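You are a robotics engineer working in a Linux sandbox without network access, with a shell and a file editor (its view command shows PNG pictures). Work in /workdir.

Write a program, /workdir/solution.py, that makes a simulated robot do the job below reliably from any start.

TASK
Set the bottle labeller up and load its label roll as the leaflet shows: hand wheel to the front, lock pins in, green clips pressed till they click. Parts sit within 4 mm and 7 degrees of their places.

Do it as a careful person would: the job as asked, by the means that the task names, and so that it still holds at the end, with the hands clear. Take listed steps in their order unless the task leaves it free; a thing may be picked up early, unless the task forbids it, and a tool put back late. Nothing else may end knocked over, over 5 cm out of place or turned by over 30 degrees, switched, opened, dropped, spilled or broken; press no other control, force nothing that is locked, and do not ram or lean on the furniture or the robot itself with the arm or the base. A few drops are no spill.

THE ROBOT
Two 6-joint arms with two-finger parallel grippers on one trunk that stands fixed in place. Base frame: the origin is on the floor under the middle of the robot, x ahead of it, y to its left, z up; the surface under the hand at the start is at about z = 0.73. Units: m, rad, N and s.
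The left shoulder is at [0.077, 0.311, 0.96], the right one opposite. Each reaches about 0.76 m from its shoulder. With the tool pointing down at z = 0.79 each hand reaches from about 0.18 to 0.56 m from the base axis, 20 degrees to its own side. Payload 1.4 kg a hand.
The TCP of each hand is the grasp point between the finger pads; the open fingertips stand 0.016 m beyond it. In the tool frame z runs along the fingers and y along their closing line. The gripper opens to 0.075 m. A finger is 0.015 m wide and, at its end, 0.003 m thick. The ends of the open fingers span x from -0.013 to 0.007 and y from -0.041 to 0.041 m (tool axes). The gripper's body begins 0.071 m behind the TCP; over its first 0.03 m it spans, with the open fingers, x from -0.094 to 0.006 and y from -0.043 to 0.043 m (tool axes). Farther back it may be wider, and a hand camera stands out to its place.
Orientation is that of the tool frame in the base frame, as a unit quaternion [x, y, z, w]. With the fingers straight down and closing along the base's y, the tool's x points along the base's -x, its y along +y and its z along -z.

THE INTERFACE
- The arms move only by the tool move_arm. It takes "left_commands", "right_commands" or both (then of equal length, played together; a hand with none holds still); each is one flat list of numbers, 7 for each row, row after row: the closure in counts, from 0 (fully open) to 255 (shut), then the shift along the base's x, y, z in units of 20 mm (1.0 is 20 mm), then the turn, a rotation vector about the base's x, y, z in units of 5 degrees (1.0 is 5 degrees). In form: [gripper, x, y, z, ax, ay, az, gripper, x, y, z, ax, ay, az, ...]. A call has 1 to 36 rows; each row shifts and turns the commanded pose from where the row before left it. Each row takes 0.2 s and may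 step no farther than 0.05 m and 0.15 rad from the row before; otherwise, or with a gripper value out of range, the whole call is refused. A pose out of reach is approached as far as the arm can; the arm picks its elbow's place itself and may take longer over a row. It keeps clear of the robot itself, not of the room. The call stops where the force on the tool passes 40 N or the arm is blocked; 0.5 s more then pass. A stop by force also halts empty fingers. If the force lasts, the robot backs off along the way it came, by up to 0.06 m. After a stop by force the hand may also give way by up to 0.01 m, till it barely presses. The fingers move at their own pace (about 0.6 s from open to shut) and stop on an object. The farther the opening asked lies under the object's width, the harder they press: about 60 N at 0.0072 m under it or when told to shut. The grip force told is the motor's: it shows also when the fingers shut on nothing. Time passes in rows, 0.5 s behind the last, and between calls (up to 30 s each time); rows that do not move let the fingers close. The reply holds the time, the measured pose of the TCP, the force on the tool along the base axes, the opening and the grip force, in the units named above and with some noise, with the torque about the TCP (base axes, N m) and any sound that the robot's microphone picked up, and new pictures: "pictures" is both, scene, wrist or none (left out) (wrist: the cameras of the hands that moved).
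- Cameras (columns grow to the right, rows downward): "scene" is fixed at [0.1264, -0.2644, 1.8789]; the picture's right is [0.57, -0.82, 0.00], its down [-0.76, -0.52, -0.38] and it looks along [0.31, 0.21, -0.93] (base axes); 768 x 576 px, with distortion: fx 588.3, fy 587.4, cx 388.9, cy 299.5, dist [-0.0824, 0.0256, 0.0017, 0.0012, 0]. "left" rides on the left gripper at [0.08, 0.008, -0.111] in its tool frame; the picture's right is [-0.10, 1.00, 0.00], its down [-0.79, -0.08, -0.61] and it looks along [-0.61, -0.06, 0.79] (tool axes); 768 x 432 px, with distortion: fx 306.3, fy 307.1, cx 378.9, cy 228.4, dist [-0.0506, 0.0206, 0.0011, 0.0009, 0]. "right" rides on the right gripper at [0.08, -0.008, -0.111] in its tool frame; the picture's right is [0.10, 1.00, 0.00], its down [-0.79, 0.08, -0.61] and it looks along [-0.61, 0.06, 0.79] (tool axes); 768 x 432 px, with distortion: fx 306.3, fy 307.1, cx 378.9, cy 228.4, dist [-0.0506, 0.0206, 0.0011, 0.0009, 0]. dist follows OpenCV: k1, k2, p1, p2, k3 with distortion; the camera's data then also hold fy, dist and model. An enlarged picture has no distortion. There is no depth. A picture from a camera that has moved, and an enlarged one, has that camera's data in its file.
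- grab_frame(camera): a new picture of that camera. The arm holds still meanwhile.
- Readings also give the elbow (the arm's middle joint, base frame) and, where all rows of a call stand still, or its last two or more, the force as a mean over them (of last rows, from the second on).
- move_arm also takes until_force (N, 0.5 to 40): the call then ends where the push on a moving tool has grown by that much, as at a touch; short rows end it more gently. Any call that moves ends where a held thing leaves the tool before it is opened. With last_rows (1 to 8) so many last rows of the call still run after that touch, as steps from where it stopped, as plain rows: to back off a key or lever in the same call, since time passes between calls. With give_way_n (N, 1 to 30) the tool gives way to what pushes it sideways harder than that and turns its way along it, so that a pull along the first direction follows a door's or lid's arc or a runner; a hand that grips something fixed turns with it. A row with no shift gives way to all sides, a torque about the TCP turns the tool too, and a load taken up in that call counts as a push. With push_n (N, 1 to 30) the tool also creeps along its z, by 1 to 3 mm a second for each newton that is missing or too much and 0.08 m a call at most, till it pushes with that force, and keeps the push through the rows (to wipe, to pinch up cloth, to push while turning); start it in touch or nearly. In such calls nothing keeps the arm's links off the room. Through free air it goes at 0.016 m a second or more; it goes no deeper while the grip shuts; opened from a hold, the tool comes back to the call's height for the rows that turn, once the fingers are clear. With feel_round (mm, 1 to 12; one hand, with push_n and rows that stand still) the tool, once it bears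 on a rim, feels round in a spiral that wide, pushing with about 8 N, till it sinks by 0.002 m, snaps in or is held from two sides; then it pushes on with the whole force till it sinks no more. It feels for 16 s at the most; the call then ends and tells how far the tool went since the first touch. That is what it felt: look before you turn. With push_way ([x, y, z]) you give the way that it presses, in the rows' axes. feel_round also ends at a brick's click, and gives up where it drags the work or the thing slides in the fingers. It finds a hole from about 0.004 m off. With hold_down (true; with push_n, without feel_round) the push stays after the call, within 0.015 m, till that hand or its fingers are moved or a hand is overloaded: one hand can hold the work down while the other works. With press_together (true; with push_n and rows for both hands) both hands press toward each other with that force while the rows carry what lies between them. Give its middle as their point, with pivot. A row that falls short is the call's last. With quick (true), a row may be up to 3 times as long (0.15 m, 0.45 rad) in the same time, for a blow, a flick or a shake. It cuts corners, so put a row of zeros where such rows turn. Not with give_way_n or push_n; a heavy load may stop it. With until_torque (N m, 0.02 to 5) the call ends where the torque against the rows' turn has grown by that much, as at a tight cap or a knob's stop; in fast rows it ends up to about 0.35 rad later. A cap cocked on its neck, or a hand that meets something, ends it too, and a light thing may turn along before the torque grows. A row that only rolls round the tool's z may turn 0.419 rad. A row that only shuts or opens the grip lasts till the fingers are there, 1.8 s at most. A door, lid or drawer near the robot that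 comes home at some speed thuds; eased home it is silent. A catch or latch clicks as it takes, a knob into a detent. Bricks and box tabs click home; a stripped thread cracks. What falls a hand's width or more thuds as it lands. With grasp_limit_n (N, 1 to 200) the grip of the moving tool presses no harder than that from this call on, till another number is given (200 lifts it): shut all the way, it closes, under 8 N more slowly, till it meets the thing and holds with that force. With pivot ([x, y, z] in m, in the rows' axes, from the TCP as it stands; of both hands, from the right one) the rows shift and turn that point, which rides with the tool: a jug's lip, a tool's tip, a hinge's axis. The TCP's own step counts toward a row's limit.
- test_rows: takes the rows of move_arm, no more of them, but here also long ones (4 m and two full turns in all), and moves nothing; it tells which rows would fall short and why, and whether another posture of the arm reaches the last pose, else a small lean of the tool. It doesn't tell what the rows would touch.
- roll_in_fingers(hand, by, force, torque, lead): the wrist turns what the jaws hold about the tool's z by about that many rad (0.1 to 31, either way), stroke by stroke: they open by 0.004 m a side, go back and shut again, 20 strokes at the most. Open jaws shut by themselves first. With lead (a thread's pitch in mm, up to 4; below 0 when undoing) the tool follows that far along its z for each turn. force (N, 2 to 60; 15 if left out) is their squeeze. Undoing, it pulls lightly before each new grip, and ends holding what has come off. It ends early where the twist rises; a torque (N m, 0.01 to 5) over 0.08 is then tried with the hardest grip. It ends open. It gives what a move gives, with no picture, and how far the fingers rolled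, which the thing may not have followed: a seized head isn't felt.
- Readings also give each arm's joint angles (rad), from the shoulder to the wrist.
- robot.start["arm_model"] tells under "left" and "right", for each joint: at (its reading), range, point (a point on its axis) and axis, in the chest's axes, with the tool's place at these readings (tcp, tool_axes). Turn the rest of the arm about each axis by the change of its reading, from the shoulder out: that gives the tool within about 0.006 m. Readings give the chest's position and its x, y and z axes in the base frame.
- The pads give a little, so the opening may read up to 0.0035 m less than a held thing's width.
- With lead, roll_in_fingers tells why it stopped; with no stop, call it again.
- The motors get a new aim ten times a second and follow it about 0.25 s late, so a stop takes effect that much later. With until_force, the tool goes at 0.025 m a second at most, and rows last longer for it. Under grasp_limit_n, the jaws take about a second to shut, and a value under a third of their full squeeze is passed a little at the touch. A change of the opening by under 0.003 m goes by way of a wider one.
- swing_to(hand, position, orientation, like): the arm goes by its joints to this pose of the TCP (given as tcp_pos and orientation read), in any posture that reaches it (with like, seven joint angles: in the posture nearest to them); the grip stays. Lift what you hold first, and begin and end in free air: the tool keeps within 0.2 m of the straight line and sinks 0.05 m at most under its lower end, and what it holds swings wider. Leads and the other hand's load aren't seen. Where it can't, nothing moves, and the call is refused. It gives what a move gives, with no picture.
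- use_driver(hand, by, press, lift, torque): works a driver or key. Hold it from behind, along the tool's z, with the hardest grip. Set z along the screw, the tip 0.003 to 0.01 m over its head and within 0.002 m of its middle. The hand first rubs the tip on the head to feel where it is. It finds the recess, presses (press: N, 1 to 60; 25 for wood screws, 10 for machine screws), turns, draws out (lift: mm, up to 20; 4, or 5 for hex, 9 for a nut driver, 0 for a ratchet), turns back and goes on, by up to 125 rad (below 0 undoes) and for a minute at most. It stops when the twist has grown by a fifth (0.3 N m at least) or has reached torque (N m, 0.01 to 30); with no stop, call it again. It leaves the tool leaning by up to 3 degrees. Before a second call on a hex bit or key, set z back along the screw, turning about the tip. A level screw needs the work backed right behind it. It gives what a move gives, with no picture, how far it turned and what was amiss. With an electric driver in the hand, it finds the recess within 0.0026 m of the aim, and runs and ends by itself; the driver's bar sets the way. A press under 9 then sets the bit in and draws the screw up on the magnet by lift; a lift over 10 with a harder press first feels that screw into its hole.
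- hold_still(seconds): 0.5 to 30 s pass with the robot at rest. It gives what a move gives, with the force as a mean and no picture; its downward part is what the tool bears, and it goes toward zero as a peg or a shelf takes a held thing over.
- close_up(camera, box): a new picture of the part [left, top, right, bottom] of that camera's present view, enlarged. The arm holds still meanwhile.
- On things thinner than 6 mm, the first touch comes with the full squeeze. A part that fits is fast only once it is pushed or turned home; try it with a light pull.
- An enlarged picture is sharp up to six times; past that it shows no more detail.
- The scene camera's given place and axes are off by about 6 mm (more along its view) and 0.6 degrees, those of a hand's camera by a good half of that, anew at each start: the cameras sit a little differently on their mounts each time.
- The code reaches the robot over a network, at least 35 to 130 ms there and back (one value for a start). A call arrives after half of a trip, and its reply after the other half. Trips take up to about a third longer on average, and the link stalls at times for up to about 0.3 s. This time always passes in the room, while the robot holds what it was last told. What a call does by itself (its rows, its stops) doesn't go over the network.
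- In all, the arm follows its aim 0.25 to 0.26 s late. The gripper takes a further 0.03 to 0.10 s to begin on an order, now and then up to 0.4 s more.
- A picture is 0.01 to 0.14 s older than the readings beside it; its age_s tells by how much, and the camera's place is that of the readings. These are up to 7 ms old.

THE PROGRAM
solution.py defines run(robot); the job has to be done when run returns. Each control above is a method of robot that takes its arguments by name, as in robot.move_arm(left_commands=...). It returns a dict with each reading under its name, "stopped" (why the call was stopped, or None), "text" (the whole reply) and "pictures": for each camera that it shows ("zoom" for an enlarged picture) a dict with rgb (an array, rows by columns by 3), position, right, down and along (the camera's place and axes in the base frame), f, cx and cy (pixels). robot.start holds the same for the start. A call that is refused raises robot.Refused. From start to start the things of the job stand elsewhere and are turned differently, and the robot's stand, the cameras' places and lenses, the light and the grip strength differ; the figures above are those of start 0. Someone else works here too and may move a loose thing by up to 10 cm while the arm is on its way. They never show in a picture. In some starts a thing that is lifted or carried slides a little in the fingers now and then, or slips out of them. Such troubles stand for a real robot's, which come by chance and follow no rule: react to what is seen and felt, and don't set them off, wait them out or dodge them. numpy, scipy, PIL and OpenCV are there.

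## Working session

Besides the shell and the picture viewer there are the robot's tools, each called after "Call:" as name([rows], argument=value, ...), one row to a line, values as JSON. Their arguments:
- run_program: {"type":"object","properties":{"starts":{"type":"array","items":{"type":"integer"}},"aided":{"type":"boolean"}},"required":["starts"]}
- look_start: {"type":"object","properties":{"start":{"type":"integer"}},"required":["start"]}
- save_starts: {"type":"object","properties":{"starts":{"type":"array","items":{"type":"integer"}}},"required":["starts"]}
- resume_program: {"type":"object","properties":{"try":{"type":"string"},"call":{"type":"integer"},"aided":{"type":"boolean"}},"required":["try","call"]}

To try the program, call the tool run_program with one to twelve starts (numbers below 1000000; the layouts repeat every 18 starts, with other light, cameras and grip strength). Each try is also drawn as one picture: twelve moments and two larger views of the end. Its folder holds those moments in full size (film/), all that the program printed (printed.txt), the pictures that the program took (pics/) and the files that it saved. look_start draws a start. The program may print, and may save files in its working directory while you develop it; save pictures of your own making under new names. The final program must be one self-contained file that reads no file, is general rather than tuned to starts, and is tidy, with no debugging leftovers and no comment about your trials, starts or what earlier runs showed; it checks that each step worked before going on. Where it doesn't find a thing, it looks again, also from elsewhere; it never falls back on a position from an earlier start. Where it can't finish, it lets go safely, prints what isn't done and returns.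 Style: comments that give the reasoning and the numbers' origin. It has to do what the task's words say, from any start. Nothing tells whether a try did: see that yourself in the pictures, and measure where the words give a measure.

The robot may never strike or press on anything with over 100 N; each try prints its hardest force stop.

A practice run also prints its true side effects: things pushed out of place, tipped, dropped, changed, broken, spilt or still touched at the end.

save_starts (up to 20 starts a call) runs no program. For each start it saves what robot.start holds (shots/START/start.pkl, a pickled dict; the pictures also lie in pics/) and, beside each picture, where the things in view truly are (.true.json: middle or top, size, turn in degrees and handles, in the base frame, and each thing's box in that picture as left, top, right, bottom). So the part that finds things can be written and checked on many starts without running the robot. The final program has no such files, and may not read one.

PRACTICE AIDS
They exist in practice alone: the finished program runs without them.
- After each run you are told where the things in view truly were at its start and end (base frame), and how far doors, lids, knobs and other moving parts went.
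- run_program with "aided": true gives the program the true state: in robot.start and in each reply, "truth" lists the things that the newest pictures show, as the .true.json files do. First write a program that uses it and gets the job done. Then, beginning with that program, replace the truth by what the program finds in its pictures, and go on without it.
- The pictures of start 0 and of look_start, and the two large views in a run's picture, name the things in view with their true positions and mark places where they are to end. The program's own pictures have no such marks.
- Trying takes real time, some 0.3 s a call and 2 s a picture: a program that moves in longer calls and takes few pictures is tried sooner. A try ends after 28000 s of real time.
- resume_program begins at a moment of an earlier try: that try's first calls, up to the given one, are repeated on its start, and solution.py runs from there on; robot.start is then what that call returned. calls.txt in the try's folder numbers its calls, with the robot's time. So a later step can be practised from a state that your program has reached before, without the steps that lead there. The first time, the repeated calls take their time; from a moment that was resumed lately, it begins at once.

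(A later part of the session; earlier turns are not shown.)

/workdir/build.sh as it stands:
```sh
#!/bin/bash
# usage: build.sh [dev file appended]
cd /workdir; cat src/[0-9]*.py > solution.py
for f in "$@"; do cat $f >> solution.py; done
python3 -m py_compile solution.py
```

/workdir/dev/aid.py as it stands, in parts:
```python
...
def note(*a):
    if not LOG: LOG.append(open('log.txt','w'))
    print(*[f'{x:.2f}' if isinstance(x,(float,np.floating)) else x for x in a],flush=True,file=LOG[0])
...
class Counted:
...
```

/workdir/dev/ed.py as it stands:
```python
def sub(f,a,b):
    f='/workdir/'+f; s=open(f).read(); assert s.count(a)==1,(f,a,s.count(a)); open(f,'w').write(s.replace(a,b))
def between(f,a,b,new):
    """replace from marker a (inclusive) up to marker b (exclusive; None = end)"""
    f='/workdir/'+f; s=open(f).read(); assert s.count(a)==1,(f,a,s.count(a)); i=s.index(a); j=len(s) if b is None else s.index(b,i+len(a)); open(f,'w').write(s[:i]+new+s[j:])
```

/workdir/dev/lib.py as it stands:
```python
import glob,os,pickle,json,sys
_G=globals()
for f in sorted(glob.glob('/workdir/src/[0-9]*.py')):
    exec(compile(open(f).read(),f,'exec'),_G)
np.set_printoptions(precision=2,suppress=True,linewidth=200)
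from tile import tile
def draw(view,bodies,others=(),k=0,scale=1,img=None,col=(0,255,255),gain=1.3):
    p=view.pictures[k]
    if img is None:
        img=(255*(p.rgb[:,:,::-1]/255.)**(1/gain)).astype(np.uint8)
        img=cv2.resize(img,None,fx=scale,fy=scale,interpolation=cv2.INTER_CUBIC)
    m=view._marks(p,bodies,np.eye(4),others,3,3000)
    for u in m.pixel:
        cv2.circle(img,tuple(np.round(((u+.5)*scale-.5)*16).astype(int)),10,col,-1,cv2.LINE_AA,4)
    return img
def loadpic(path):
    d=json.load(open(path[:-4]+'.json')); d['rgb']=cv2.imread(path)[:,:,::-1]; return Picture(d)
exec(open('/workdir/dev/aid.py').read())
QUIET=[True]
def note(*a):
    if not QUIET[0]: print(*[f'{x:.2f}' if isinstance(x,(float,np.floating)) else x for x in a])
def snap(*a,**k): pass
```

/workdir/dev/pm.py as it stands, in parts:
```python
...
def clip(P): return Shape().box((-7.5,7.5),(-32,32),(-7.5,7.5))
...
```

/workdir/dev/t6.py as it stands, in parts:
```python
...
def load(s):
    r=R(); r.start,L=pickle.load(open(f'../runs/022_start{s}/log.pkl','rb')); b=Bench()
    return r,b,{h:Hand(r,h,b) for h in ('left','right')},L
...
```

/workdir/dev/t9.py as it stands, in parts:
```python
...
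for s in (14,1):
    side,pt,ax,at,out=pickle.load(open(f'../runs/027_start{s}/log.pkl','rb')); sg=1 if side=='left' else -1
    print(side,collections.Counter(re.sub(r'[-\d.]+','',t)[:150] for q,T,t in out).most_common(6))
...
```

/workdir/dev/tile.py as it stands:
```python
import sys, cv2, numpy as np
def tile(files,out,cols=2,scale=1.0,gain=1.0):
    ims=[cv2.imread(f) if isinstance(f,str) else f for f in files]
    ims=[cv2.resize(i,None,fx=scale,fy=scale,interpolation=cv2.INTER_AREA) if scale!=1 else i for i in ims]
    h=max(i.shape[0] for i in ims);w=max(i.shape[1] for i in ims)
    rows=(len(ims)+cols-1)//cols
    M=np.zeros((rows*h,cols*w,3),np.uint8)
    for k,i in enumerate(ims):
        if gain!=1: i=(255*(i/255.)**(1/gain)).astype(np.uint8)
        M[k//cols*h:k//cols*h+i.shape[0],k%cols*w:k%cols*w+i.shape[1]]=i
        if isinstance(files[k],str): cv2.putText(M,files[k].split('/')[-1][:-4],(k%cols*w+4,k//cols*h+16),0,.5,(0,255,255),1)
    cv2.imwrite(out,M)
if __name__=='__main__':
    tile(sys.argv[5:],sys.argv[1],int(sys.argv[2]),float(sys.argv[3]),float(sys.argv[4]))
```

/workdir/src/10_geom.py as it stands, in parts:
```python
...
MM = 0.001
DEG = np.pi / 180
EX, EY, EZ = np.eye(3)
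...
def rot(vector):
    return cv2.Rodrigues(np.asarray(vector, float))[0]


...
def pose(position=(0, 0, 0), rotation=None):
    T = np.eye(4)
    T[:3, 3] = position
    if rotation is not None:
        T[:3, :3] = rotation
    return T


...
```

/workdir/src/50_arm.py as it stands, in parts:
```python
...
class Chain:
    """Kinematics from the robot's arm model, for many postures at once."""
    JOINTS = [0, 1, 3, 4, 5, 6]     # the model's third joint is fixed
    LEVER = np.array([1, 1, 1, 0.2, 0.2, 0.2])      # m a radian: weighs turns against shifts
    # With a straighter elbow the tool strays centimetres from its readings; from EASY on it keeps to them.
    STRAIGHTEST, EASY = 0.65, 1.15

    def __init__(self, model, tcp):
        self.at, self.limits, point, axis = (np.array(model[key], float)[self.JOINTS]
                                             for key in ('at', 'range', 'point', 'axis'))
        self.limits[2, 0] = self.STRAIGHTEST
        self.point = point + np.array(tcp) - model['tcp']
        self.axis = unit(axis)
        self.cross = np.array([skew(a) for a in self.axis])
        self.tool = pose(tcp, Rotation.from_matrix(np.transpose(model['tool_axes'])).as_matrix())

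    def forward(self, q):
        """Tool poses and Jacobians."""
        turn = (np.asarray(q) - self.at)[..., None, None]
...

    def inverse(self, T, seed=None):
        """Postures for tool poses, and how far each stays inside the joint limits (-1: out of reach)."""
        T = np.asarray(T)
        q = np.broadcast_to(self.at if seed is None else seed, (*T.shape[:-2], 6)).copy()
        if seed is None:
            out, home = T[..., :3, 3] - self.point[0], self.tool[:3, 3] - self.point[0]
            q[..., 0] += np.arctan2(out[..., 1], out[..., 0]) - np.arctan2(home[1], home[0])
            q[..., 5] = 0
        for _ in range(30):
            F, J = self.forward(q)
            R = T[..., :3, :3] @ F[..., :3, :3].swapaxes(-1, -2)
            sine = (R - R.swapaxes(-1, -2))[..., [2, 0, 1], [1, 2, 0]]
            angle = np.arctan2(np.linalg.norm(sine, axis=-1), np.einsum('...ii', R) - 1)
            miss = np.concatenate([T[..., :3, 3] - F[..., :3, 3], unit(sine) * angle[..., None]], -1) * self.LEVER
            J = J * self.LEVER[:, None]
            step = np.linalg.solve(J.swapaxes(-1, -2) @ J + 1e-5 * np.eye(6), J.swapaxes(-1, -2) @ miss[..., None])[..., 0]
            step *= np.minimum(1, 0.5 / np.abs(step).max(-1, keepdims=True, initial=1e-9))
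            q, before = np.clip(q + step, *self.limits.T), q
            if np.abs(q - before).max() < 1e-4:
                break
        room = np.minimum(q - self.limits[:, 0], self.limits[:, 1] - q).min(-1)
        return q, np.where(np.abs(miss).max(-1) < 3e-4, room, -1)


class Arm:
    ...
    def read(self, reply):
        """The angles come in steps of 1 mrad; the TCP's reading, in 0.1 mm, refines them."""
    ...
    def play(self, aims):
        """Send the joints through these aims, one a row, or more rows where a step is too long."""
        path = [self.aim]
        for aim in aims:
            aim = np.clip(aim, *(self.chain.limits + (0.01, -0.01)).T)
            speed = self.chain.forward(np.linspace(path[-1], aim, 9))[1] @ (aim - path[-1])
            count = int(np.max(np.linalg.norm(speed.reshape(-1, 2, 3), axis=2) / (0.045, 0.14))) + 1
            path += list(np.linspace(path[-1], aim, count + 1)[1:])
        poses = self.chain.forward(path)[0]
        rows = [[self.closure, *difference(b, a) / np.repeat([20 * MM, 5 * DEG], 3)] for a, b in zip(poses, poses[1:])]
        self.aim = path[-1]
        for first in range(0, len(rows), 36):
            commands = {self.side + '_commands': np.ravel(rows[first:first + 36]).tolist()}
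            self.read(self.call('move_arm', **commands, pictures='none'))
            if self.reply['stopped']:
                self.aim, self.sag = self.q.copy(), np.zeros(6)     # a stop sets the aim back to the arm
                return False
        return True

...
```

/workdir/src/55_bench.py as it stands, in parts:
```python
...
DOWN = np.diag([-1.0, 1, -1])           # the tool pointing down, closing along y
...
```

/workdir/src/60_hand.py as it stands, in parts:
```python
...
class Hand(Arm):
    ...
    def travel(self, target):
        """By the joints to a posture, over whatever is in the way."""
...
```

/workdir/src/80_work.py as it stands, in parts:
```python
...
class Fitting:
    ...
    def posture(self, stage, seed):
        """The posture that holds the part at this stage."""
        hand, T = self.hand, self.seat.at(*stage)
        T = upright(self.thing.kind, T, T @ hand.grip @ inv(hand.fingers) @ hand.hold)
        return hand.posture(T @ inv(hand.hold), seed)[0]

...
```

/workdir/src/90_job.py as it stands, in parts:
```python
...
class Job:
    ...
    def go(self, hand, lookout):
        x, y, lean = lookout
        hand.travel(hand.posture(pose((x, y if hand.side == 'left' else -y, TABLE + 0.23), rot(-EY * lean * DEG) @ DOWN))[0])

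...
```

View /tmp/a.png

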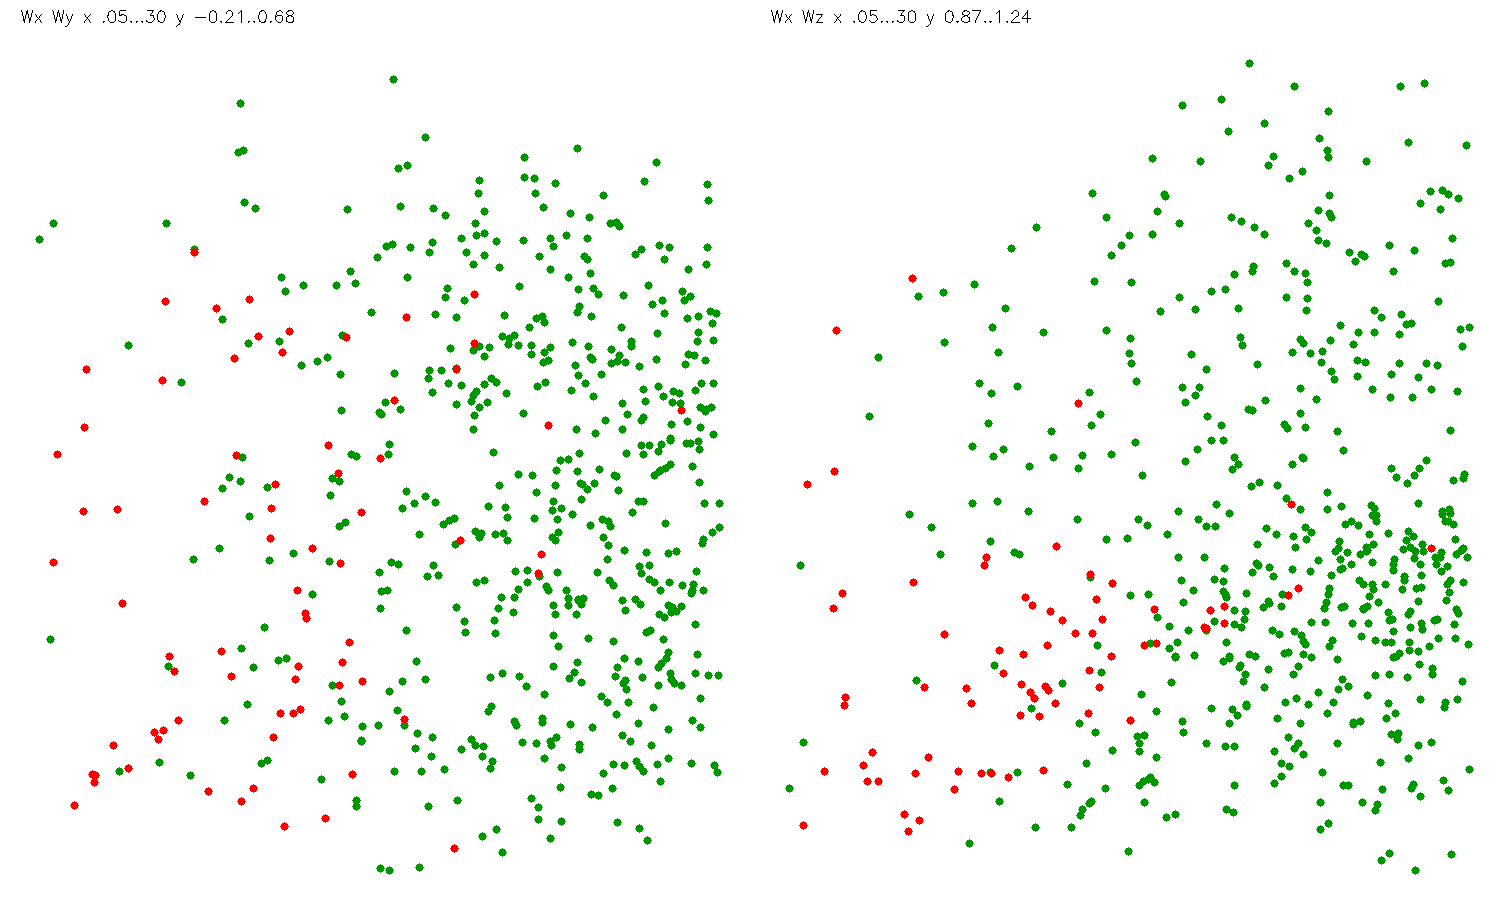

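```bash
cd /workdir/dev; cat > t10.py <<'E'
from lib import *
from scipy.optimize import differential_evolution
rows=[]
for s in (14,1):
    side,pt,ax,at,out=pickle.load(open(f'../runs/027_start{s}/log.pkl','rb')); sg=1 if side=='left' else -1
    for q,T,t in out: rows.append((q,T,sg,'body' in t))
np.set_printoptions(precision=3)
q=np.array([r[0] for r in rows]); bad=np.array([r[3] for r in rows]); sg=np.array([r[2] for r in rows]); T=np.array([r[1] for r in rows])
keep=(T@np.array([-.02,0,-.1,1]))[:,0]<.3
q,bad,sg,T=q[keep],bad[keep],sg[keep],T[keep]; print(len(T),bad.sum())
def dist(p):
    a,b,c,lo,rw,rc,rb,cx,sr,sh=p
    pts=np.array([(-.044,0,-.24),(-.044,0,-.166),(-.044,0,-.12),(cx,0,-.115),(-.044,0,-.07),(0,0,0)]); r=np.array([rw,rw,rb,rc,rb,.01])
    W=(pts@T[:,:3,:3].swapaxes(1,2)+T[:,None,:3,3])*np.c_[np.ones(len(T)),sg,np.ones(len(T))][:,None]
    e=np.stack([W[...,0]-a,W[...,2]-b,np.abs(W[...,1])-c,lo-W[...,2]],-1)
    d=np.linalg.norm(np.maximum(e,0),axis=-1)+np.minimum(e.max(-1),0)-r
    d2=np.linalg.norm(W-np.array([.06,.3,sh]),axis=-1)-sr-r
    return np.minimum(d.min(1),d2.min(1))
def loss(p):
    d=dist(p); return np.logaddexp(0,np.where(bad,d,-d)/.003).clip(0,4).sum()
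r=differential_evolution(loss,[(0,.25),(.8,1.3),(.0,.7),(.5,1),(.02,.08),(.0,.08),(.02,.09),(.04,.11),(0,.15),(.85,1.05)],seed=1,maxiter=300,tol=1e-4)
print(r.x,r.fun); d=dist(r.x)
print(np.sort(d[bad])[-12:],np.sort(d[~bad])[:12])
for k in np.flatnonzero(bad&(d>0)): print(q[k],T[k,:3,3],T[k,:3,2],T[k,:3,0],d[k])
E
python3 t10.py
```

```text
424 73
[0.146 0.829 0.394 0.807 0.049 0.047 0.089 0.074 0.049 0.977] 17.0697808634778
[-0.005 -0.005 -0.003 -0.002 -0.002 -0.002  0.     0.     0.     0.001  0.003  0.005] [-0.003 -0.002 -0.001  0.     0.001  0.001  0.003  0.004  0.004  0.004  0.005  0.005]
[-0.052  0.118  2.818  0.116  1.491  1.966] [ 0.26  -0.257  0.76 ] [ 0.093  0.075 -0.993] [0.424 0.899 0.108] 0.0004888161907490585
[-0.895  0.164  2.925 -0.906  1.705  0.177] [ 0.241 -0.549  0.805] [ 0.403 -0.716 -0.57 ] [-0.206  0.536 -0.819] 0.00024430530787223487
[1.169 1.049 1.175 0.748 1.812 2.007] [ 0.272 -0.196  0.752] [ 0.284 -0.057 -0.957] [-0.633 -0.761 -0.142] 0.005256678070551524
[-0.482  0.079  2.732 -0.217  1.935  0.212] [0.268 0.466 0.79 ] [ 0.266  0.541 -0.798] [-0.614 -0.543 -0.573] 0.001192942401022197
[ 0.275  0.09   2.604  0.569  1.38  -1.976] [0.246 0.256 0.783] [-0.166 -0.151 -0.975] [ 0.601  0.768 -0.221] 0.002644060972816442
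[1.091 0.643 2.105 0.551 2.327 2.   ] [0.279 0.063 0.746] [ 0.557  0.417 -0.718] [-0.442 -0.583 -0.681] 4.2670777380376945e-05
```

```bash
cd /workdir; awk '/checkpoint p_label_roll/{f=1} f' runs/025_start14/log.txt | sed -e 's/  */ /g; s/\[ /[/g' | head -70 | cut -c1-200
```

```text
== checkpoint p_label_roll call 487 t 668.40 cpu 156 19:53:08
route spool 0.04 left spool
plan 0.04 25.00
fingers 0.82 [2.1 3.4 -6.1]
bearings 0.88 1338 [-0.8 -0.3 -0.4 0.1 -0.2 -0.2]
sight spool 0.96 778 score 0.98 seen 1.00 tint 1.00 0.03 [310. 194.3 748. ] [-0.3 -1.1 -0.3 0. 0.1 -0. ]
 snap 76
plan 0.04 25.00
fingers 0.88 [2. 3.4 -6. ]
bearings 0.83 1231 [1.3 -0.5 1. -0. -0.2 0.1]
sight spool 0.93 803 score 0.97 seen 1.00 tint 1.00 0.01 [309.8 194.3 748.7] [0.1 -0.2 0.3 0.1 0.4 0.1]
 snap 77
close in False [-43.7 16.5 31.8 2.7 6.7 -2. ]
close in False [-85.3 37.7 56.1 6.4 13.4 -1.5]
gap 0.00 41.60
MISHAP spool the fingers missed the spool
== checkpoint m_spool call 509 t 697.40 cpu 160 19:53:36
route spool 0.02 left spool
plan 0.02 30.00
fingers 0.48 [2.5 3.4 -6.3]
bearings 0.63 936 [0.3 -0.6 1.7 0. 0.3 -0. ]
sight spool 0.37 475 score 0.41 seen 1.00 tint 0.94 0.05 [327.5 187.5 753.1] [17.7 -6.7 4.4 7.9 22.6 0.5]
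 snap 78
MISHAP spool the spool is not where it was
== checkpoint m_spool call 513 t 700.10 cpu 163 19:53:45
bearings 0.49 339 [0.8 1.6 -1.4 -0.2 -0.3 -0.2]
bearings 0.05 265 [-1. 0.1 -4.7 -1.2 2.5 0.4]
bearings 0.86 736 [-1.4 0.5 2.3 0.2 -0.1 0. ]
bearings 0.82 767 [-0.8 1.7 -0.5 -0.1 -0. -0. ]
bearings 0.05 314 [0.9 1.1 -0.8 2.4 -1. -0.1]
bearings 0.05 309 [1. 0.5 0.9 1.6 -1.1 -0.2]
bearings 0.04 258 [0.2 -0.8 1.3 -1.3 0.2 -0. ]
bearings 0.04 256 [-0.3 -0.9 1.2 -1.3 0.2 -0.2]
bearings 0.88 721 [-0.9 0.6 1. 0.1 -0.3 -0.4]
bearings 0.86 775 [-0.7 -1.6 0.8 0.3 0.1 0.3]
bearings 0.79 707 [1.6 -1. -0.6 0. 0.1 0.1]
bearings 0.93 835 [-0.2 3.2 0.6 -0. -0.5 0.2]
MISHAP spool the spool was not found
== checkpoint m_spool call 541 t 743.50 cpu 170 19:54:30
bearings 0.87 725 [-0.7 -1. 0.2 0.1 -0.1 -0.1]
bearings 0.83 771 [-0.4 -0.3 -0.4 -0. 0. -0. ]
bearings 0.05 297 [0.7 0.2 0.9 0.9 -0.6 -0.1]
bearings 0.06 312 [-0.1 0.8 -1.7 1.9 -0.5 -0.3]
bearings 0.89 708 [0.2 0.2 -0.1 0. -0.2 0.1]
bearings 0.86 802 [-0.1 -0.4 0. 0. -0. -0. ]
bearings 0.78 707 [-0.1 0.2 -0.3 -0.1 0.1 0.1]
bearings 0.93 823 [0.2 0.8 -0.1 -0. -0.1 0. ]
bearings 0.05 304 [0.1 0.2 -0.9 1. -0.1 -0.2]
bearings 0.06 300 [0.3 0.4 -1.1 1.1 -0.1 0. ]
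bearings 0.06 301 [0.2 0.4 -1.3 1.1 -0.1 0. ]
bearings 0.06 304 [0.4 0.4 -1.1 1.1 -0. 0. ]
MISHAP spool the spool was not found
== checkpoint m_spool call 568 t 785.80 cpu 177 19:55:23
bearings 0.07 281 [0.1 -0.2 0.7 0.2 -0.1 -0.2]
bearings 0.06 281 [-0. -0.1 0.5 0.2 -0.2 -0.3]
bearings 0.86 727 [0. -0.6 0.1 0.1 -0. -0.1]
bearings 0.83 768 [0. -0.2 -0.2 -0. 0. -0.1]
bearings 0.05 273 [-0.5 -0.5 -0.3 0.2 0.1 -0.4]
bearings 0.06 274 [-0.7 -0.3 -0.5 0.3 0.1 -0.4]
bearings 0.06 272 [-0.7 -0.8 -0.6 0.3 0.2 -0.7]
bearings 0.06 279 [-0.8 -0.3 -0.7 0.3 0.2 -0.4]
bearings 0.88 710 [0.2 0.2 0. 0. -0.1 0. ]
bearings 0.85 803 [-0.1 -0.4 -0.4 0. 0. -0. ]
bearings 0.80 707 [-0.1 -0.2 -0.3 0. 0.1 -0. ]
bearings 0.93 821 [-0. 0.4 -0.3 0. -0. -0. ]
MISHAP spool the spool was not found
== checkpoint m_spool call 596 t 825.10 cpu 184 19:56:13
bearings 0.86 723 [0.1 -0.3 -0. 0. -0.1 0. ]
bearings 0.83 771 [-0.3 0.5 0.1 0.1 -0.1 0.1]
bearings 0.07 288 [-1.1 -0. -2.8 0.5 0.8 -0.4]
```

```bash
cd /workdir; awk '/checkpoint t_label_roll/{f=1} f' runs/025_start17/log.txt | sed -e 's/  */ /g; s/\[ /[/g' | head -60 | cut -c1-200; ls runs/025_start17 | head -30; ls runs/025_start17/pics | wc -l
```

```text
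== checkpoint t_label_roll call 503 t 694.80 cpu 160 19:53:17
STOPPED stopped in row 17 (left hand): the held thing left the tool; the commanded pose is now the measured one
HEARD 'thud'
MISHAP label roll the label roll slipped out of the fingers
== checkpoint m_label_roll call 504 t 700.50 cpu 160 19:53:22
bearings 0.81 801 [1.7 -2.7 1.4 0.1 0.2 0. ]
bearings 0.85 687 [1.3 -1. -0.2 0.2 -0. -0.1]
bearings 0.79 761 [1. 0.1 2. 0.1 -0.4 0.5]
bearings 0.83 790 [-1. -13.4 1.9 -0.7 -0.8 0.2]
bearings 0.81 649 [1.6 -0.9 1.7 -0.4 -0.2 0.1]
bearings 0.77 909 [-0.6 -2.8 1. -0.5 -0. 0.3]
bearings 0.81 690 [-1.7 1.3 0.2 0.1 -0. -0. ]
sight label roll 0.51 73 score 0.70 seen 0.33 tint 0.88 0.00 [553.5 -78.9 772.8] [1.9 -1.3 1. -0. -0. 0.2]
bearings 0.81 816 [1.5 -4.3 1.9 -0.2 -0.5 0.3]
bearings 0.80 624 [0.8 -1.7 4.8 0.1 -0.3 -0.1]
sight label roll 0.82 302 score 0.83 seen 0.80 tint 0.95 0.00 [500.7 -268.3 769.6] [-0.1 0.5 0. 0.5 0. -0.3]
bearings 0.79 713 [0.9 0.2 2.3 0. 0.1 0. ]
sight label roll 0.61 328 score 0.78 seen 0.96 tint 0.38 0.03 [732.2 -660.1 760.5] [0.6 1.6 -0.8 1.1 0.5 5.9]
sight label roll 0.52 316 score 0.76 seen 0.91 tint 0.29 0.03 [735.2 -659.3 764.7] [2.7 -1.5 3.4 3. -1. -4.4]
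bearings 0.80 763 [-1.9 -2. 0.6 -0.2 0. -0.1]
bearings 0.81 743 [3.5 3.1 1.8 0.2 0.1 -0. ]
sight label roll 0.83 298 score 0.84 seen 0.99 tint 0.25 0.05 [737.3 -653.7 759.9] [2.6 -2. -1.8 0.1 -0. 0.3]
sight label roll 0.40 307 score 0.73 seen 1.00 tint 0.27 0.02 [738.7 -655.5 759. ] [4. 2.6 -1.1 -1.9 1. 5.8]
sight label roll 0.81 301 score 0.80 seen 1.00 tint 0.26 0.03 [738.9 -653.9 759. ] [2. -1.6 -1.6 -2.9 0.3 2. ]
MISHAP label roll the label roll was not found
== checkpoint m_label_roll call 546 t 778.20 cpu 179 19:55:05
bearings 0.80 760 [-0.9 -1.1 0.3 0. -0. -0.2]
bearings 0.84 778 [0.4 -1. -0.1 0.1 -0.1 -0. ]
bearings 0.80 779 [0.6 -0.7 0.7 -0.1 0.1 0.1]
bearings 0.85 683 [0.7 -0.3 -0.1 0. -0. -0. ]
bearings 0.78 588 [0.3 -0.3 0.6 -0.1 0.1 -0. ]
sight label roll 0.82 355 score 0.79 seen 0.88 tint 0.84 0.00 [451.9 -268.8 769. ] [0.2 0.7 0.1 -0.1 0. 0.3]
bearings 0.80 710 [-0.6 -0.1 -0.1 -0.1 -0. -0. ]
sight label roll 0.61 315 score 0.73 seen 0.91 tint 0.31 0.02 [735.6 -661. 757.8] [3.5 -2.7 -3.2 -0.5 0.2 1.8]
sight label roll 0.87 164 score 0.75 seen 0.90 tint 0.29 0.02 [746.1 -672.2 759. ] [11.3 -8. 0. -3.7 1.4 -1.7]
bearings 0.79 771 [0.1 -0.4 -0.3 0. -0. -0.1]
bearings 0.83 719 [0.4 0.8 -0.1 0. -0.1 0.1]
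sight label roll 0.86 117 score 0.84 seen 0.72 tint 0.33 0.01 [729.5 -663.4 764.8] [1.4 -0.8 1.4 -0.9 0.2 1.2]
sight label roll 0.73 299 score 0.54 seen 1.00 tint 0.11 0.75 [730.9 -524.5 759.4] [-0.6 2. 1. 0.6 0.1 -0.4]
FOUND label roll [730.9 -524.5 759.4] FALSE? 709
route label roll inf None label roll
MISHAP label roll the label roll lies so that no hand can take it
== checkpoint m_label_roll call 574 t 831.50 cpu 237 19:57:39
bearings 0.80 770 [-0.3 -0.3 -0. 0. 0. -0. ]
bearings 0.84 771 [-0.1 -0.5 -0.1 -0.1 -0. 0.1]
bearings 0.80 782 [0.3 -0.8 0.7 0.1 0.1 -0. ]
bearings 0.85 682 [0.4 -0. -0.2 0. 0. 0.1]
bearings 0.81 581 [0.2 0.1 0.4 0. -0.1 0. ]
sight label roll 0.86 298 score 0.84 seen 0.77 tint 0.96 0.00 [499. -267.8 768.7] [-1.8 0.9 -0.7 1.2 0. -0.9]
bearings 0.78 714 [-0.4 -0.1 -0.4 -0. 0.1 -0. ]
sight label roll 0.61 303 score 0.77 seen 0.88 tint 0.35 0.02 [734. -661.2 759.7] [2.3 0.6 -0. 1.8 0.2 5.5]
bearings 0.78 763 [0.1 -0.5 -0. -0.1 0. -0. ]
bearings 0.81 712 [0.7 -0.6 0.1 0. 0.1 -0.1]
sight label roll 0.94 260 score 0.90 seen 0.85 tint 0.32 0.01 [731.3 -663.2 763.3] [-0. -0.5 1.5 -0.6 0.2 1.5]
sight label roll 0.72 303 score 0.69 seen 1.00 tint 0.13 0.75 [726.6 -524.4 761.5] [-1.4 1.1 1.5 3.8 0.3 -1.9]
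FOUND label roll [726.6 -524.4 761.5] FALSE? 707
route label roll inf None label roll
MISHAP label roll the label roll lies so that no hand can take it
== checkpoint m_label_roll call 600 t 911.00 cpu 293 19:59:55
bearings 0.81 765 [-0.4 -0.2 0.2 0. -0. -0.1]
calls.txt
cp_122.pkl
cp_138.pkl
cp_161.pkl
cp_179.pkl
cp_213.pkl
cp_232.pkl
cp_269.pkl
cp_285.pkl
cp_31.pkl
cp_348.pkl
cp_369.pkl
cp_438.pkl
cp_465.pkl
cp_489.pkl
cp_49.pkl
cp_503.pkl
cp_504.pkl
cp_546.pkl
cp_574.pkl
cp_600.pkl
cp_626.pkl
cp_663.pkl
cp_702.pkl
cp_737.pkl
cp_79.pkl
cp_95.pkl
film
film.png
log.txt
628
```

```bash
cd /workdir; sed -n '503,530p' runs/025_start17/calls.txt | cut -c1-120; ls runs/025_start17/pics | grep png | awk -F_ '$1>=503 && $1<=546' | tr '\n' ' '
```

```text
503 695.0 s close_up
504 700.5 s move_arm
505 702.8 s move_arm
506 709.4 s move_arm
507 709.5 s grab_frame
508 714.1 s move_arm
509 714.2 s grab_frame
510 719.3 s move_arm
511 721.0 s move_arm
512 721.1 s grab_frame
513 726.5 s move_arm
514 726.6 s grab_frame
515 732.3 s move_arm
516 735.0 s move_arm
517 735.1 s grab_frame
518 739.0 s move_arm
519 739.2 s grab_frame
520 743.4 s move_arm
521 743.5 s grab_frame
522 745.0 s grab_frame
523 745.1 s close_up
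524 751.1 s move_arm
525 751.2 s grab_frame
526 755.1 s move_arm
527 757.8 s move_arm
528 757.9 s grab_frame
529 759.3 s grab_frame
530 759.4 s close_up
509_left.png 510_zoom.png 512_left.png 513_zoom.png 515_left.png 516_zoom.png 519_left.png 520_zoom.png 530_left.png 531_zoom.png 534_left.png 535_zoom.png 537_left.png 538_zoom.png 540_left.png 541_zoom.png 
```

```bash
cd /workdir; ls runs/025_start17/pics | grep png | tr '\n' ' ' | fold -w 200 | sed -n '8,16p'
```

```text
g 310_right.png 311_zoom.png 321_right.png 322_zoom.png 324_right.png 325_zoom.png 327_right.png 328_zoom.png 343_right.png 344_zoom.png 359_right.png 360_zoom.png 372_right.png 373_zoom.png 377_right
.png 378_zoom.png 380_right.png 381_zoom.png 387_right.png 388_zoom.png 390_right.png 391_zoom.png 393_right.png 394_zoom.png 409_right.png 410_zoom.png 412_right.png 413_zoom.png 415_right.png 416_zo
om.png 420_right.png 421_zoom.png 437_right.png 438_zoom.png 441_right.png 442_zoom.png 451_right.png 452_zoom.png 466_right.png 467_zoom.png 470_right.png 471_zoom.png 473_right.png 474_zoom.png 481_
right.png 482_zoom.png 485_left.png 486_zoom.png 488_left.png 489_zoom.png 509_left.png 510_zoom.png 512_left.png 513_zoom.png 515_left.png 516_zoom.png 519_left.png 520_zoom.png 530_left.png 531_zoom
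.png 534_left.png 535_zoom.png 537_left.png 538_zoom.png 540_left.png 541_zoom.png 549_left.png 550_zoom.png 554_left.png 556_left.png 559_right.png 561_right.png 565_left.png 567_left.png 569_left.pn
g 570_left.png 571_zoom.png 573_left.png 576_right.png 577_right.png 578_zoom.png 580_right.png 581_right.png 582_zoom.png 583_right.png 584_zoom.png 586_right.png 589_right.png 590_right.png 591_zoom
.png 592_right.png 593_zoom.png 594_right.png 595_zoom.png 597_right.png 599_right.png 602_left.png 604_left.png 607_right.png 608_right.png 609_zoom.png 611_right.png 612_right.png 613_zoom.png 614_r
ight.png 616_zoom.png 618_right.png 620_right.png 621_right.png 622_zoom.png 623_right.png 624_zoom.png 627_right.png 629_right.png 632_left.png 634_left.png 637_right.png 638_right.png 639_zoom.png 6
41_right.png 642_right.png 643_zoom.png 645_right.png 647_right.png 648_right.png 649_zoom.png 650_right.png 652_zoom.png 654_right.png 656_right.png 659_left.png 662_left.png 665_right.png 666_right.
```

```bash
cd /workdir; P=runs/025_start17/pics; python3 dev/tile.py /tmp/a.png 3 0.7 1.2 $P/554_left.png $P/556_left.png $P/559_right.png $P/561_right.png $P/565_left.png $P/567_left.png $P/569_left.png $P/573_left.png $P/576_right.png $P/580_right.png $P/586_right.png $P/589_right.png
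```

```text
(no output)
```

View /tmp/a.png

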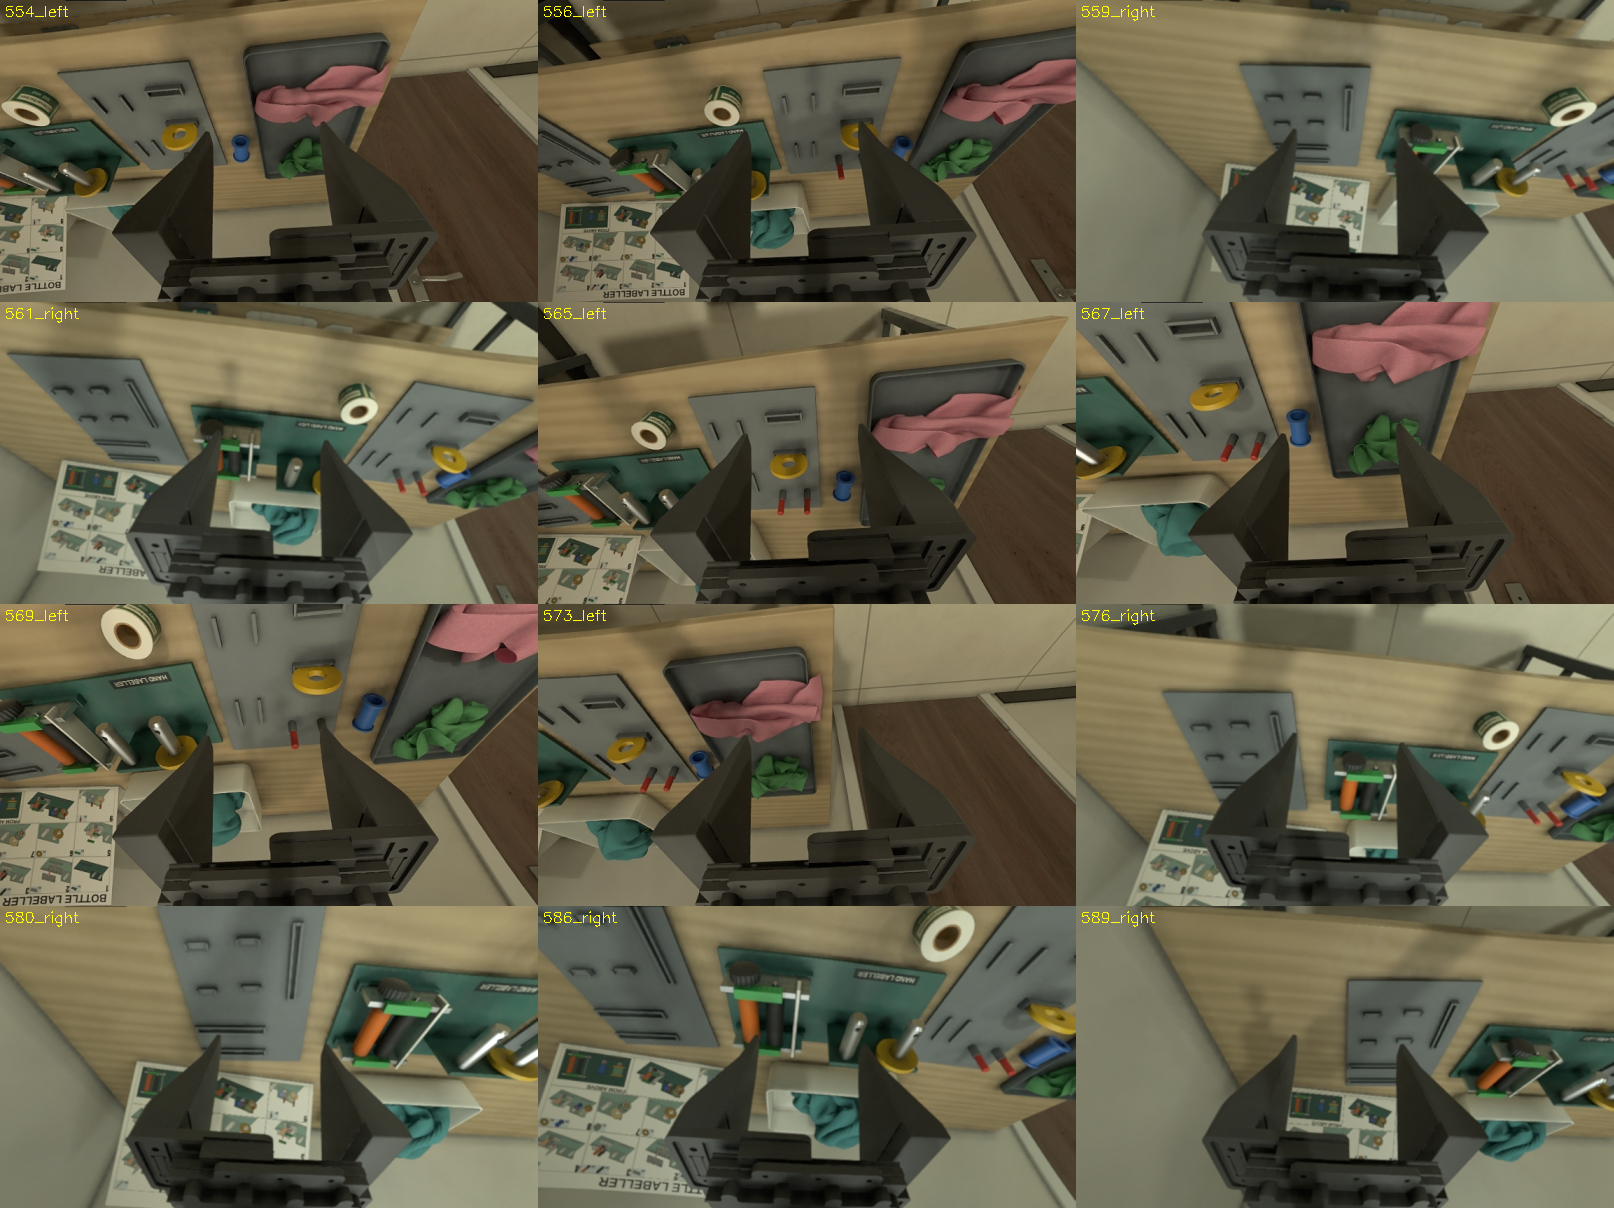

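```bash
cd /workdir
PYTHONPATH=dev python3 - <<'E'
from ed import *
sub('src/50_arm.py',"""    STRAIGHTEST, EASY = 0.65, 1.15
""","""    STRAIGHTEST, EASY = 0.65, 1.15
    # The robot won't bring a hand near its own crossbar or shoulder. These balls (x, y, z in the tool's frame
    # and radius) and the sizes in `clearance` match what test_rows tells to 5 mm.
    BALLS = np.array([(-44, 0, -240, 49), (-44, 0, -166, 49), (-44, 0, -120, 89), (-44, 0, -70, 89),
                      (74, 0, -115, 47)]) * MM
""")
sub('src/50_arm.py',"""    def inverse(self, T, seed=None):
        \"\"\"Postures for tool poses, and how far each stays inside the joint limits (-1: out of reach).\"\"\"
""","""    def clearance(self, T):
        \"\"\"Between the hand and the robot's body.\"\"\"
        balls = self.BALLS[:, :3] @ T[..., :3, :3].swapaxes(-1, -2) + T[..., None, :3, 3]
        crossbar = np.linalg.norm(np.maximum(np.abs(balls - 0.818 * EZ) - (0.146, 0.394, 0.011), 0), axis=-1)
        shoulder = np.linalg.norm(balls - self.point[0] - 0.058 * EZ, axis=-1) - 0.049
        return (np.minimum(crossbar, shoulder) - self.BALLS[:, 3]).min(-1)

    def inverse(self, T, seed=None):
        \"\"\"Postures for tool poses, and the room that each has within its limits (-1: out of reach).
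        A centimetre to the robot's body counts like 0.08 rad to a joint's limit.\"\"\"
""")
sub('src/50_arm.py',"""        room = np.minimum(q - self.limits[:, 0], self.limits[:, 1] - q).min(-1)
""","""        room = np.minimum(np.minimum(q - self.limits[:, 0], self.limits[:, 1] - q).min(-1), 8 * self.clearance(T))
""")
sub('src/50_arm.py',"""            if self.reply['stopped']:
""","""            if self.reply['stopped'] or 'out of reach' in self.reply['text']:
""")
E
cat > dev/e7.py <<'E'
@guarded
def run(robot):
    j=Job(Counted(robot)); R=j.hands[0].robot
    for h in j.hands: j.go(h,j.LOOKOUTS[0])
    h=j.hands[1]
    def sync(tag):
        a=h.posture(pose((.38,.25,.9),rot(-EY*15*DEG)@DOWN))[0]; out=[]
        for sg in (1,-1):
            h.play(np.linspace(h.aim,a+sg*.12,8)); h.play(list(np.linspace(h.aim,a,8))+[a]); out.append(h.q-a)
        note(tag,np.mean(out,0)*1e3)
    sync('before'); sync('before')
    T0=pose((.38,.25,.85),rot(-EY*25*DEG)@DOWN)
    h.travel(h.posture(T0)[0])
    for x in np.arange(.37,.24,-.01):
        T=pose((x,.25,.82),rot(-EY*25*DEG)@DOWN); q=h.chain.inverse(T)[0]
        aim=h.aim.copy(); ok=h.play([q,q]); note('x %.2f'%x,'clear %.0f'%(h.chain.clearance(T)*1e3),ok,h.T[:3,3]*1e3)
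        if not ok: note(h.reply['text']); note(list(h.reply)); break
    sync('after'); sync('after')
    T=h.chain.forward(h.aim)[0]
    r=R.swing_to(hand='left',position=T[:3,3].tolist(),orientation=Rotation.from_matrix(T[:3,:3]).as_quat().tolist(),like=np.insert(h.aim,2,0).tolist()); note(r['text']); h.read(r)
    sync('swung')
E
./build.sh dev/aid.py dev/e7.py
```

```text
(no output)
```

Call:
run_program(starts=[14], aided=true)

```text
start 14: the program ran to its end; ended at 68 s after 37 calls; force stops 0; side effects: none; picture: runs/028_start14/film.png
truly, at the start (base frame, m): yellow guide disc middle [0.352, 0.443, 0.772], turned -88.0 degrees; yellow guide disc middle [0.432, 0.445, 0.772], turned -88.0 degrees; label roll middle [0.428, 0.364, 0.766], turned -28.0 degrees; blue take-up spool middle [0.309, 0.193, 0.75], turned 71.0 degrees; red lock pin middle [0.541, 0.474, 0.77], turned -88.0 degrees; red lock pin middle [0.543, 0.419, 0.77], turned -88.0 degrees; side plate middle [0.498, -0.281, 0.765], turned -90.0 degrees; side plate middle [0.556, -0.282, 0.765], turned -90.0 degrees; orange drive roller middle [0.378, -0.37, 0.751], turned -18.0 degrees; black roller middle [0.378, -0.238, 0.76], turned -90.0 degrees; white peel plate middle [0.378, -0.174, 0.756], turned -90.0 degrees; green axle clip middle [0.498, -0.178, 0.745], turned -90.0 degrees; green axle clip middle [0.556, -0.179, 0.745], turned -90.0 degrees; reel board middle [0.459, 0.396, 0.748], turned -88.0 degrees; pink cleaning cloth middle [0.38, 0.673, 0.755]; washing tray middle [0.47, 0.67, 0.742], turned -90.0 degrees
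truly, at the end (base frame, m): yellow guide disc middle [0.352, 0.443, 0.772], turned -88.0 degrees; yellow guide disc middle [0.432, 0.445, 0.772], turned -88.0 degrees; label roll middle [0.428, 0.364, 0.766], turned -28.0 degrees; blue take-up spool middle [0.309, 0.193, 0.75], turned 71.0 degrees; red lock pin middle [0.541, 0.474, 0.77], turned -88.0 degrees; red lock pin middle [0.543, 0.419, 0.77], turned -88.0 degrees; side plate middle [0.498, -0.281, 0.765], turned -90.0 degrees; side plate middle [0.556, -0.282, 0.765], turned -90.0 degrees; orange drive roller middle [0.378, -0.37, 0.751], turned -18.0 degrees; black roller middle [0.378, -0.238, 0.76], turned -90.0 degrees; white peel plate middle [0.378, -0.174, 0.756], turned -90.0 degrees; green axle clip middle [0.498, -0.178, 0.745], turned -90.0 degrees; green axle clip middle [0.556, -0.179, 0.745], turned -90.0 degrees; labeller base middle [0.47, 0.075, 0.782], turned -90.0 degrees; reel board middle [0.459, 0.396, 0.748], turned -88.0 degrees; roller board middle [0.438, -0.246, 0.74], turned -90.0 degrees
```

```bash
cd /workdir; cat runs/028_start14/log.txt | cut -c1-900
```

```text
before [-1.3  4.6  2.   1.2 -0.4 -3.5]
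before [-0.1  1.3  3.8  0.9 -1.5  0.5]
x 0.37 clear 79 True [367.9 248.4 824.8]
x 0.36 clear 70 True [357.6 250.1 817.4]
x 0.35 clear 62 True [347.1 250.8 815.2]
x 0.34 clear 54 True [336.2 250.8 815.1]
x 0.33 clear 47 True [326.9 250.3 815.6]
x 0.32 clear 40 True [318.1 249.7 816.1]
x 0.31 clear 33 True [309.2 249.3 817.7]
x 0.30 clear 28 True [299.7 249.5 817.3]
x 0.29 clear 23 True [291.4 248.6 818.2]
x 0.28 clear 20 True [283.7 248.3 819. ]
x 0.27 clear 17 True [276.5 247.7 819.8]
x 0.26 clear 17 True [268.5 247.2 820.4]
x 0.25 clear 17 True [258.5 246.5 820.7]
after [-0.   7.9 -2.6  3.9  0.7 -0.4]
after [-2.5  3.1  0.5  4.8 -1.4 -3.9]
t: 58.1
left_tcp_pos: [0.3883, 0.2491, 0.9096]
left_orientation: [0.006, 0.988, -0.011, 0.152]
left_force: [-0.2, 1.5, 2.2]
left_moment: [-0.09, -0.06, -0.09]
left_finger_gap: 0.0751
left_gripper_force: 0.0
left_joint angles: [0.147, 0.147, 0.0, 1.941, 0.747, 1.592, 0.131]
left_elbow: [0.1191, 0.2926, 1.2202]
right_tcp_pos: [0.2664, -0.4016, 0.9604]
right_orientation: [-0.002, 0.988, -0.002, 0.157]
right_force: [0.7, -0.5, 0.7]
right_moment: [-0.03, 0.11, 0.05]
right_finger_gap: 0.0751
right_gripper_force: 0.0
right_joint angles: [-0.473, -0.274, 0.0, 2.128, 1.004, 1.433, -0.457]
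right_elbow: [0.0118, -0.2784, 1.213]
chest position: [0.0, 0.0001, 0.9598]
chest axes: [[1.0, 0.0, 0.0], [0.0, 1.0, 0.0], [0.0, 0.0, 1.0]]
swung [ 0.8  1.7  3.4 -1.6  1.  -1.9]
```

```bash
cd /workdir; cat > dev/t11.py <<'E'
from lib import *
st=pickle.load(open('../shots/14/start.pkl','rb')); ch=Chain(st['arm_model']['left'],st['left_tcp_pos'])
np.set_printoptions(precision=3)
for q in ([0.43,0.0,2.642,0.06,1.61,0.06],[0.42,0.26,2.67,-0.24,1.61,0.06]):
    T=ch.forward(q)[0]; print(T[:3,3],T[:3,2],ch.clearance(T))
E
cd dev; python3 t11.py; cd ..; PYTHONPATH=dev python3 - <<'E'
from ed import *
sub('dev/e7.py',"""    for x in np.arange(.37,.24,-.01):
        T=pose((x,.25,.82),""","""    for x in np.arange(.37,.24,-.01):
        T=pose((x,.12,.79),""")
sub('dev/e7.py',"T0=pose((.38,.25,.85)","T0=pose((.36,.12,.85)")
sub('dev/e7.py',"np.arange(.37,.24,-.01)","np.arange(.34,.2,-.01)")
E
./build.sh dev/aid.py dev/e7.py
```

```text
[0.291 0.198 0.802] [ 0.403 -0.142 -0.904] 0.010822335158215853
[0.302 0.196 0.753] [ 0.414 -0.142 -0.899] -0.0011767870760025917
```

Call:
run_program(starts=[17], aided=true)

```text
start 17: the program ran to its end; ended at 61 s after 29 calls; force stops 0; side effects: none; picture: runs/029_start17/film.png
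truly, at the start (base frame, m): yellow guide disc middle [0.384, 0.225, 0.772], turned -92.0 degrees; yellow guide disc middle [0.464, 0.222, 0.772], turned -92.0 degrees; label roll middle [0.434, 0.119, 0.766], turned 97.0 degrees; blue take-up spool middle [0.557, 0.323, 0.75], turned 82.0 degrees; red lock pin middle [0.575, 0.243, 0.77], turned -92.0 degrees; red lock pin middle [0.573, 0.188, 0.77], turned -92.0 degrees; side plate middle [0.573, -0.482, 0.765], turned -86.0 degrees; side plate middle [0.63, -0.478, 0.765], turned -86.0 degrees; orange drive roller middle [0.411, -0.596, 0.751], turned -44.0 degrees; black roller middle [0.45, -0.447, 0.76], turned -86.0 degrees; white peel plate middle [0.445, -0.383, 0.756], turned -86.0 degrees; green axle clip middle [0.584, -0.374, 0.745], turned -107.0 degrees; green axle clip middle [0.623, -0.375, 0.745], turned -86.0 degrees; pink cleaning cloth middle [0.43, 0.473, 0.755]; washing tray middle [0.52, 0.47, 0.742], turned -90.0 degrees; roller board middle [0.51, -0.451, 0.74], turned -86.0 degrees
truly, at the end (base frame, m): yellow guide disc middle [0.384, 0.225, 0.772], turned -92.0 degrees; yellow guide disc middle [0.464, 0.222, 0.772], turned -92.0 degrees; label roll middle [0.434, 0.119, 0.766], turned 97.0 degrees; blue take-up spool middle [0.557, 0.323, 0.75], turned 82.0 degrees; red lock pin middle [0.575, 0.243, 0.77], turned -92.0 degrees; red lock pin middle [0.573, 0.188, 0.77], turned -92.0 degrees; side plate middle [0.573, -0.482, 0.765], turned -86.0 degrees; side plate middle [0.63, -0.478, 0.765], turned -86.0 degrees; orange drive roller middle [0.411, -0.596, 0.751], turned -44.0 degrees; black roller middle [0.45, -0.447, 0.76], turned -86.0 degrees; white peel plate middle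 [0.445, -0.383, 0.756], turned -86.0 degrees; green axle clip middle [0.584, -0.374, 0.745], turned -107.0 degrees; green axle clip middle [0.623, -0.375, 0.745], turned -86.0 degrees; reel board middle [0.487, 0.171, 0.748], turned -92.0 degrees; pink cleaning cloth middle [0.43, 0.473, 0.755]; washing tray middle [0.52, 0.47, 0.742], turned -90.0 degrees
```

```bash
cd /workdir; cat runs/029_start17/log.txt | grep -v -E "^(right_|chest)" | cut -c1-700
```

```text
before [-0.2  5.1  0.1  1.9  0.4 -1.4]
before [ 2.   2.4  3.5  0.4  2.6 -0.4]
x 0.34 clear 38 True [339.4 120.  796.2]
x 0.33 clear 29 True [328.  120.4 790.1]
x 0.32 clear 20 True [315.5 123.7 784.2]
x 0.31 clear 12 True [306.1 121.8 785.3]
x 0.30 clear 4 False [304.6 122.2 785.3]
t: 31.6
left_tcp_pos: [0.3047, 0.1222, 0.7853]
left_orientation: [0.008, 0.98, 0.007, 0.199]
left_force: [5.9, -2.9, -1.4]
left_moment: [0.03, 0.13, -0.08]
left_finger_gap: 0.0752
left_gripper_force: 0.1
left_joint angles: [0.688, 0.283, 0.0, 2.368, 0.182, 1.831, 0.63]
left_elbow: [0.1343, 0.2393, 1.2144]
left hand out of reach, approached as far as the arm can: row 1 (row 1: the arm would meet the robot's body; short by 0.007 m and 0.0 rad)
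left joints allow a turn about the tool's z of: [2.793, -1.396]
['stopped', 'text', 't', 'left_tcp_pos', 'left_orientation', 'left_force', 'left_moment', 'left_finger_gap', 'left_gripper_force', 'left_joint angles', 'left_elbow', 'left hand out of reach, approached as far as the arm can', 'right_tcp_pos', 'right_orientation', 'right_force', 'right_moment', 'right_finger_gap', 'right_gripper_force', 'right_joint angles', 'right_elbow', "left joints allow a turn about the tool's z of", 'chest position', 'chest axes', 'truth', 'pictures']
after [  0.8 -24.9  16.7 -21.6  -4.8  16.6]
after [ -0.9 -19.9  11.7 -20.6  -4.7  16. ]
t: 51.1
left_tcp_pos: [0.3881, 0.2483, 0.9081]
left_orientation: [-0.003, 0.988, -0.012, 0.151]
left_force: [-1.7, 0.5, 0.4]
left_moment: [-0.06, -0.07, -0.07]
left_finger_gap: 0.0752
left_gripper_force: 0.1
left_joint angles: [0.147, 0.15, 0.0, 1.944, 0.744, 1.592, 0.15]
left_elbow: [0.1169, 0.2939, 1.2218]
swung [-2.5  1.2  3.7 -0.7 -1.4 -0.4]
```

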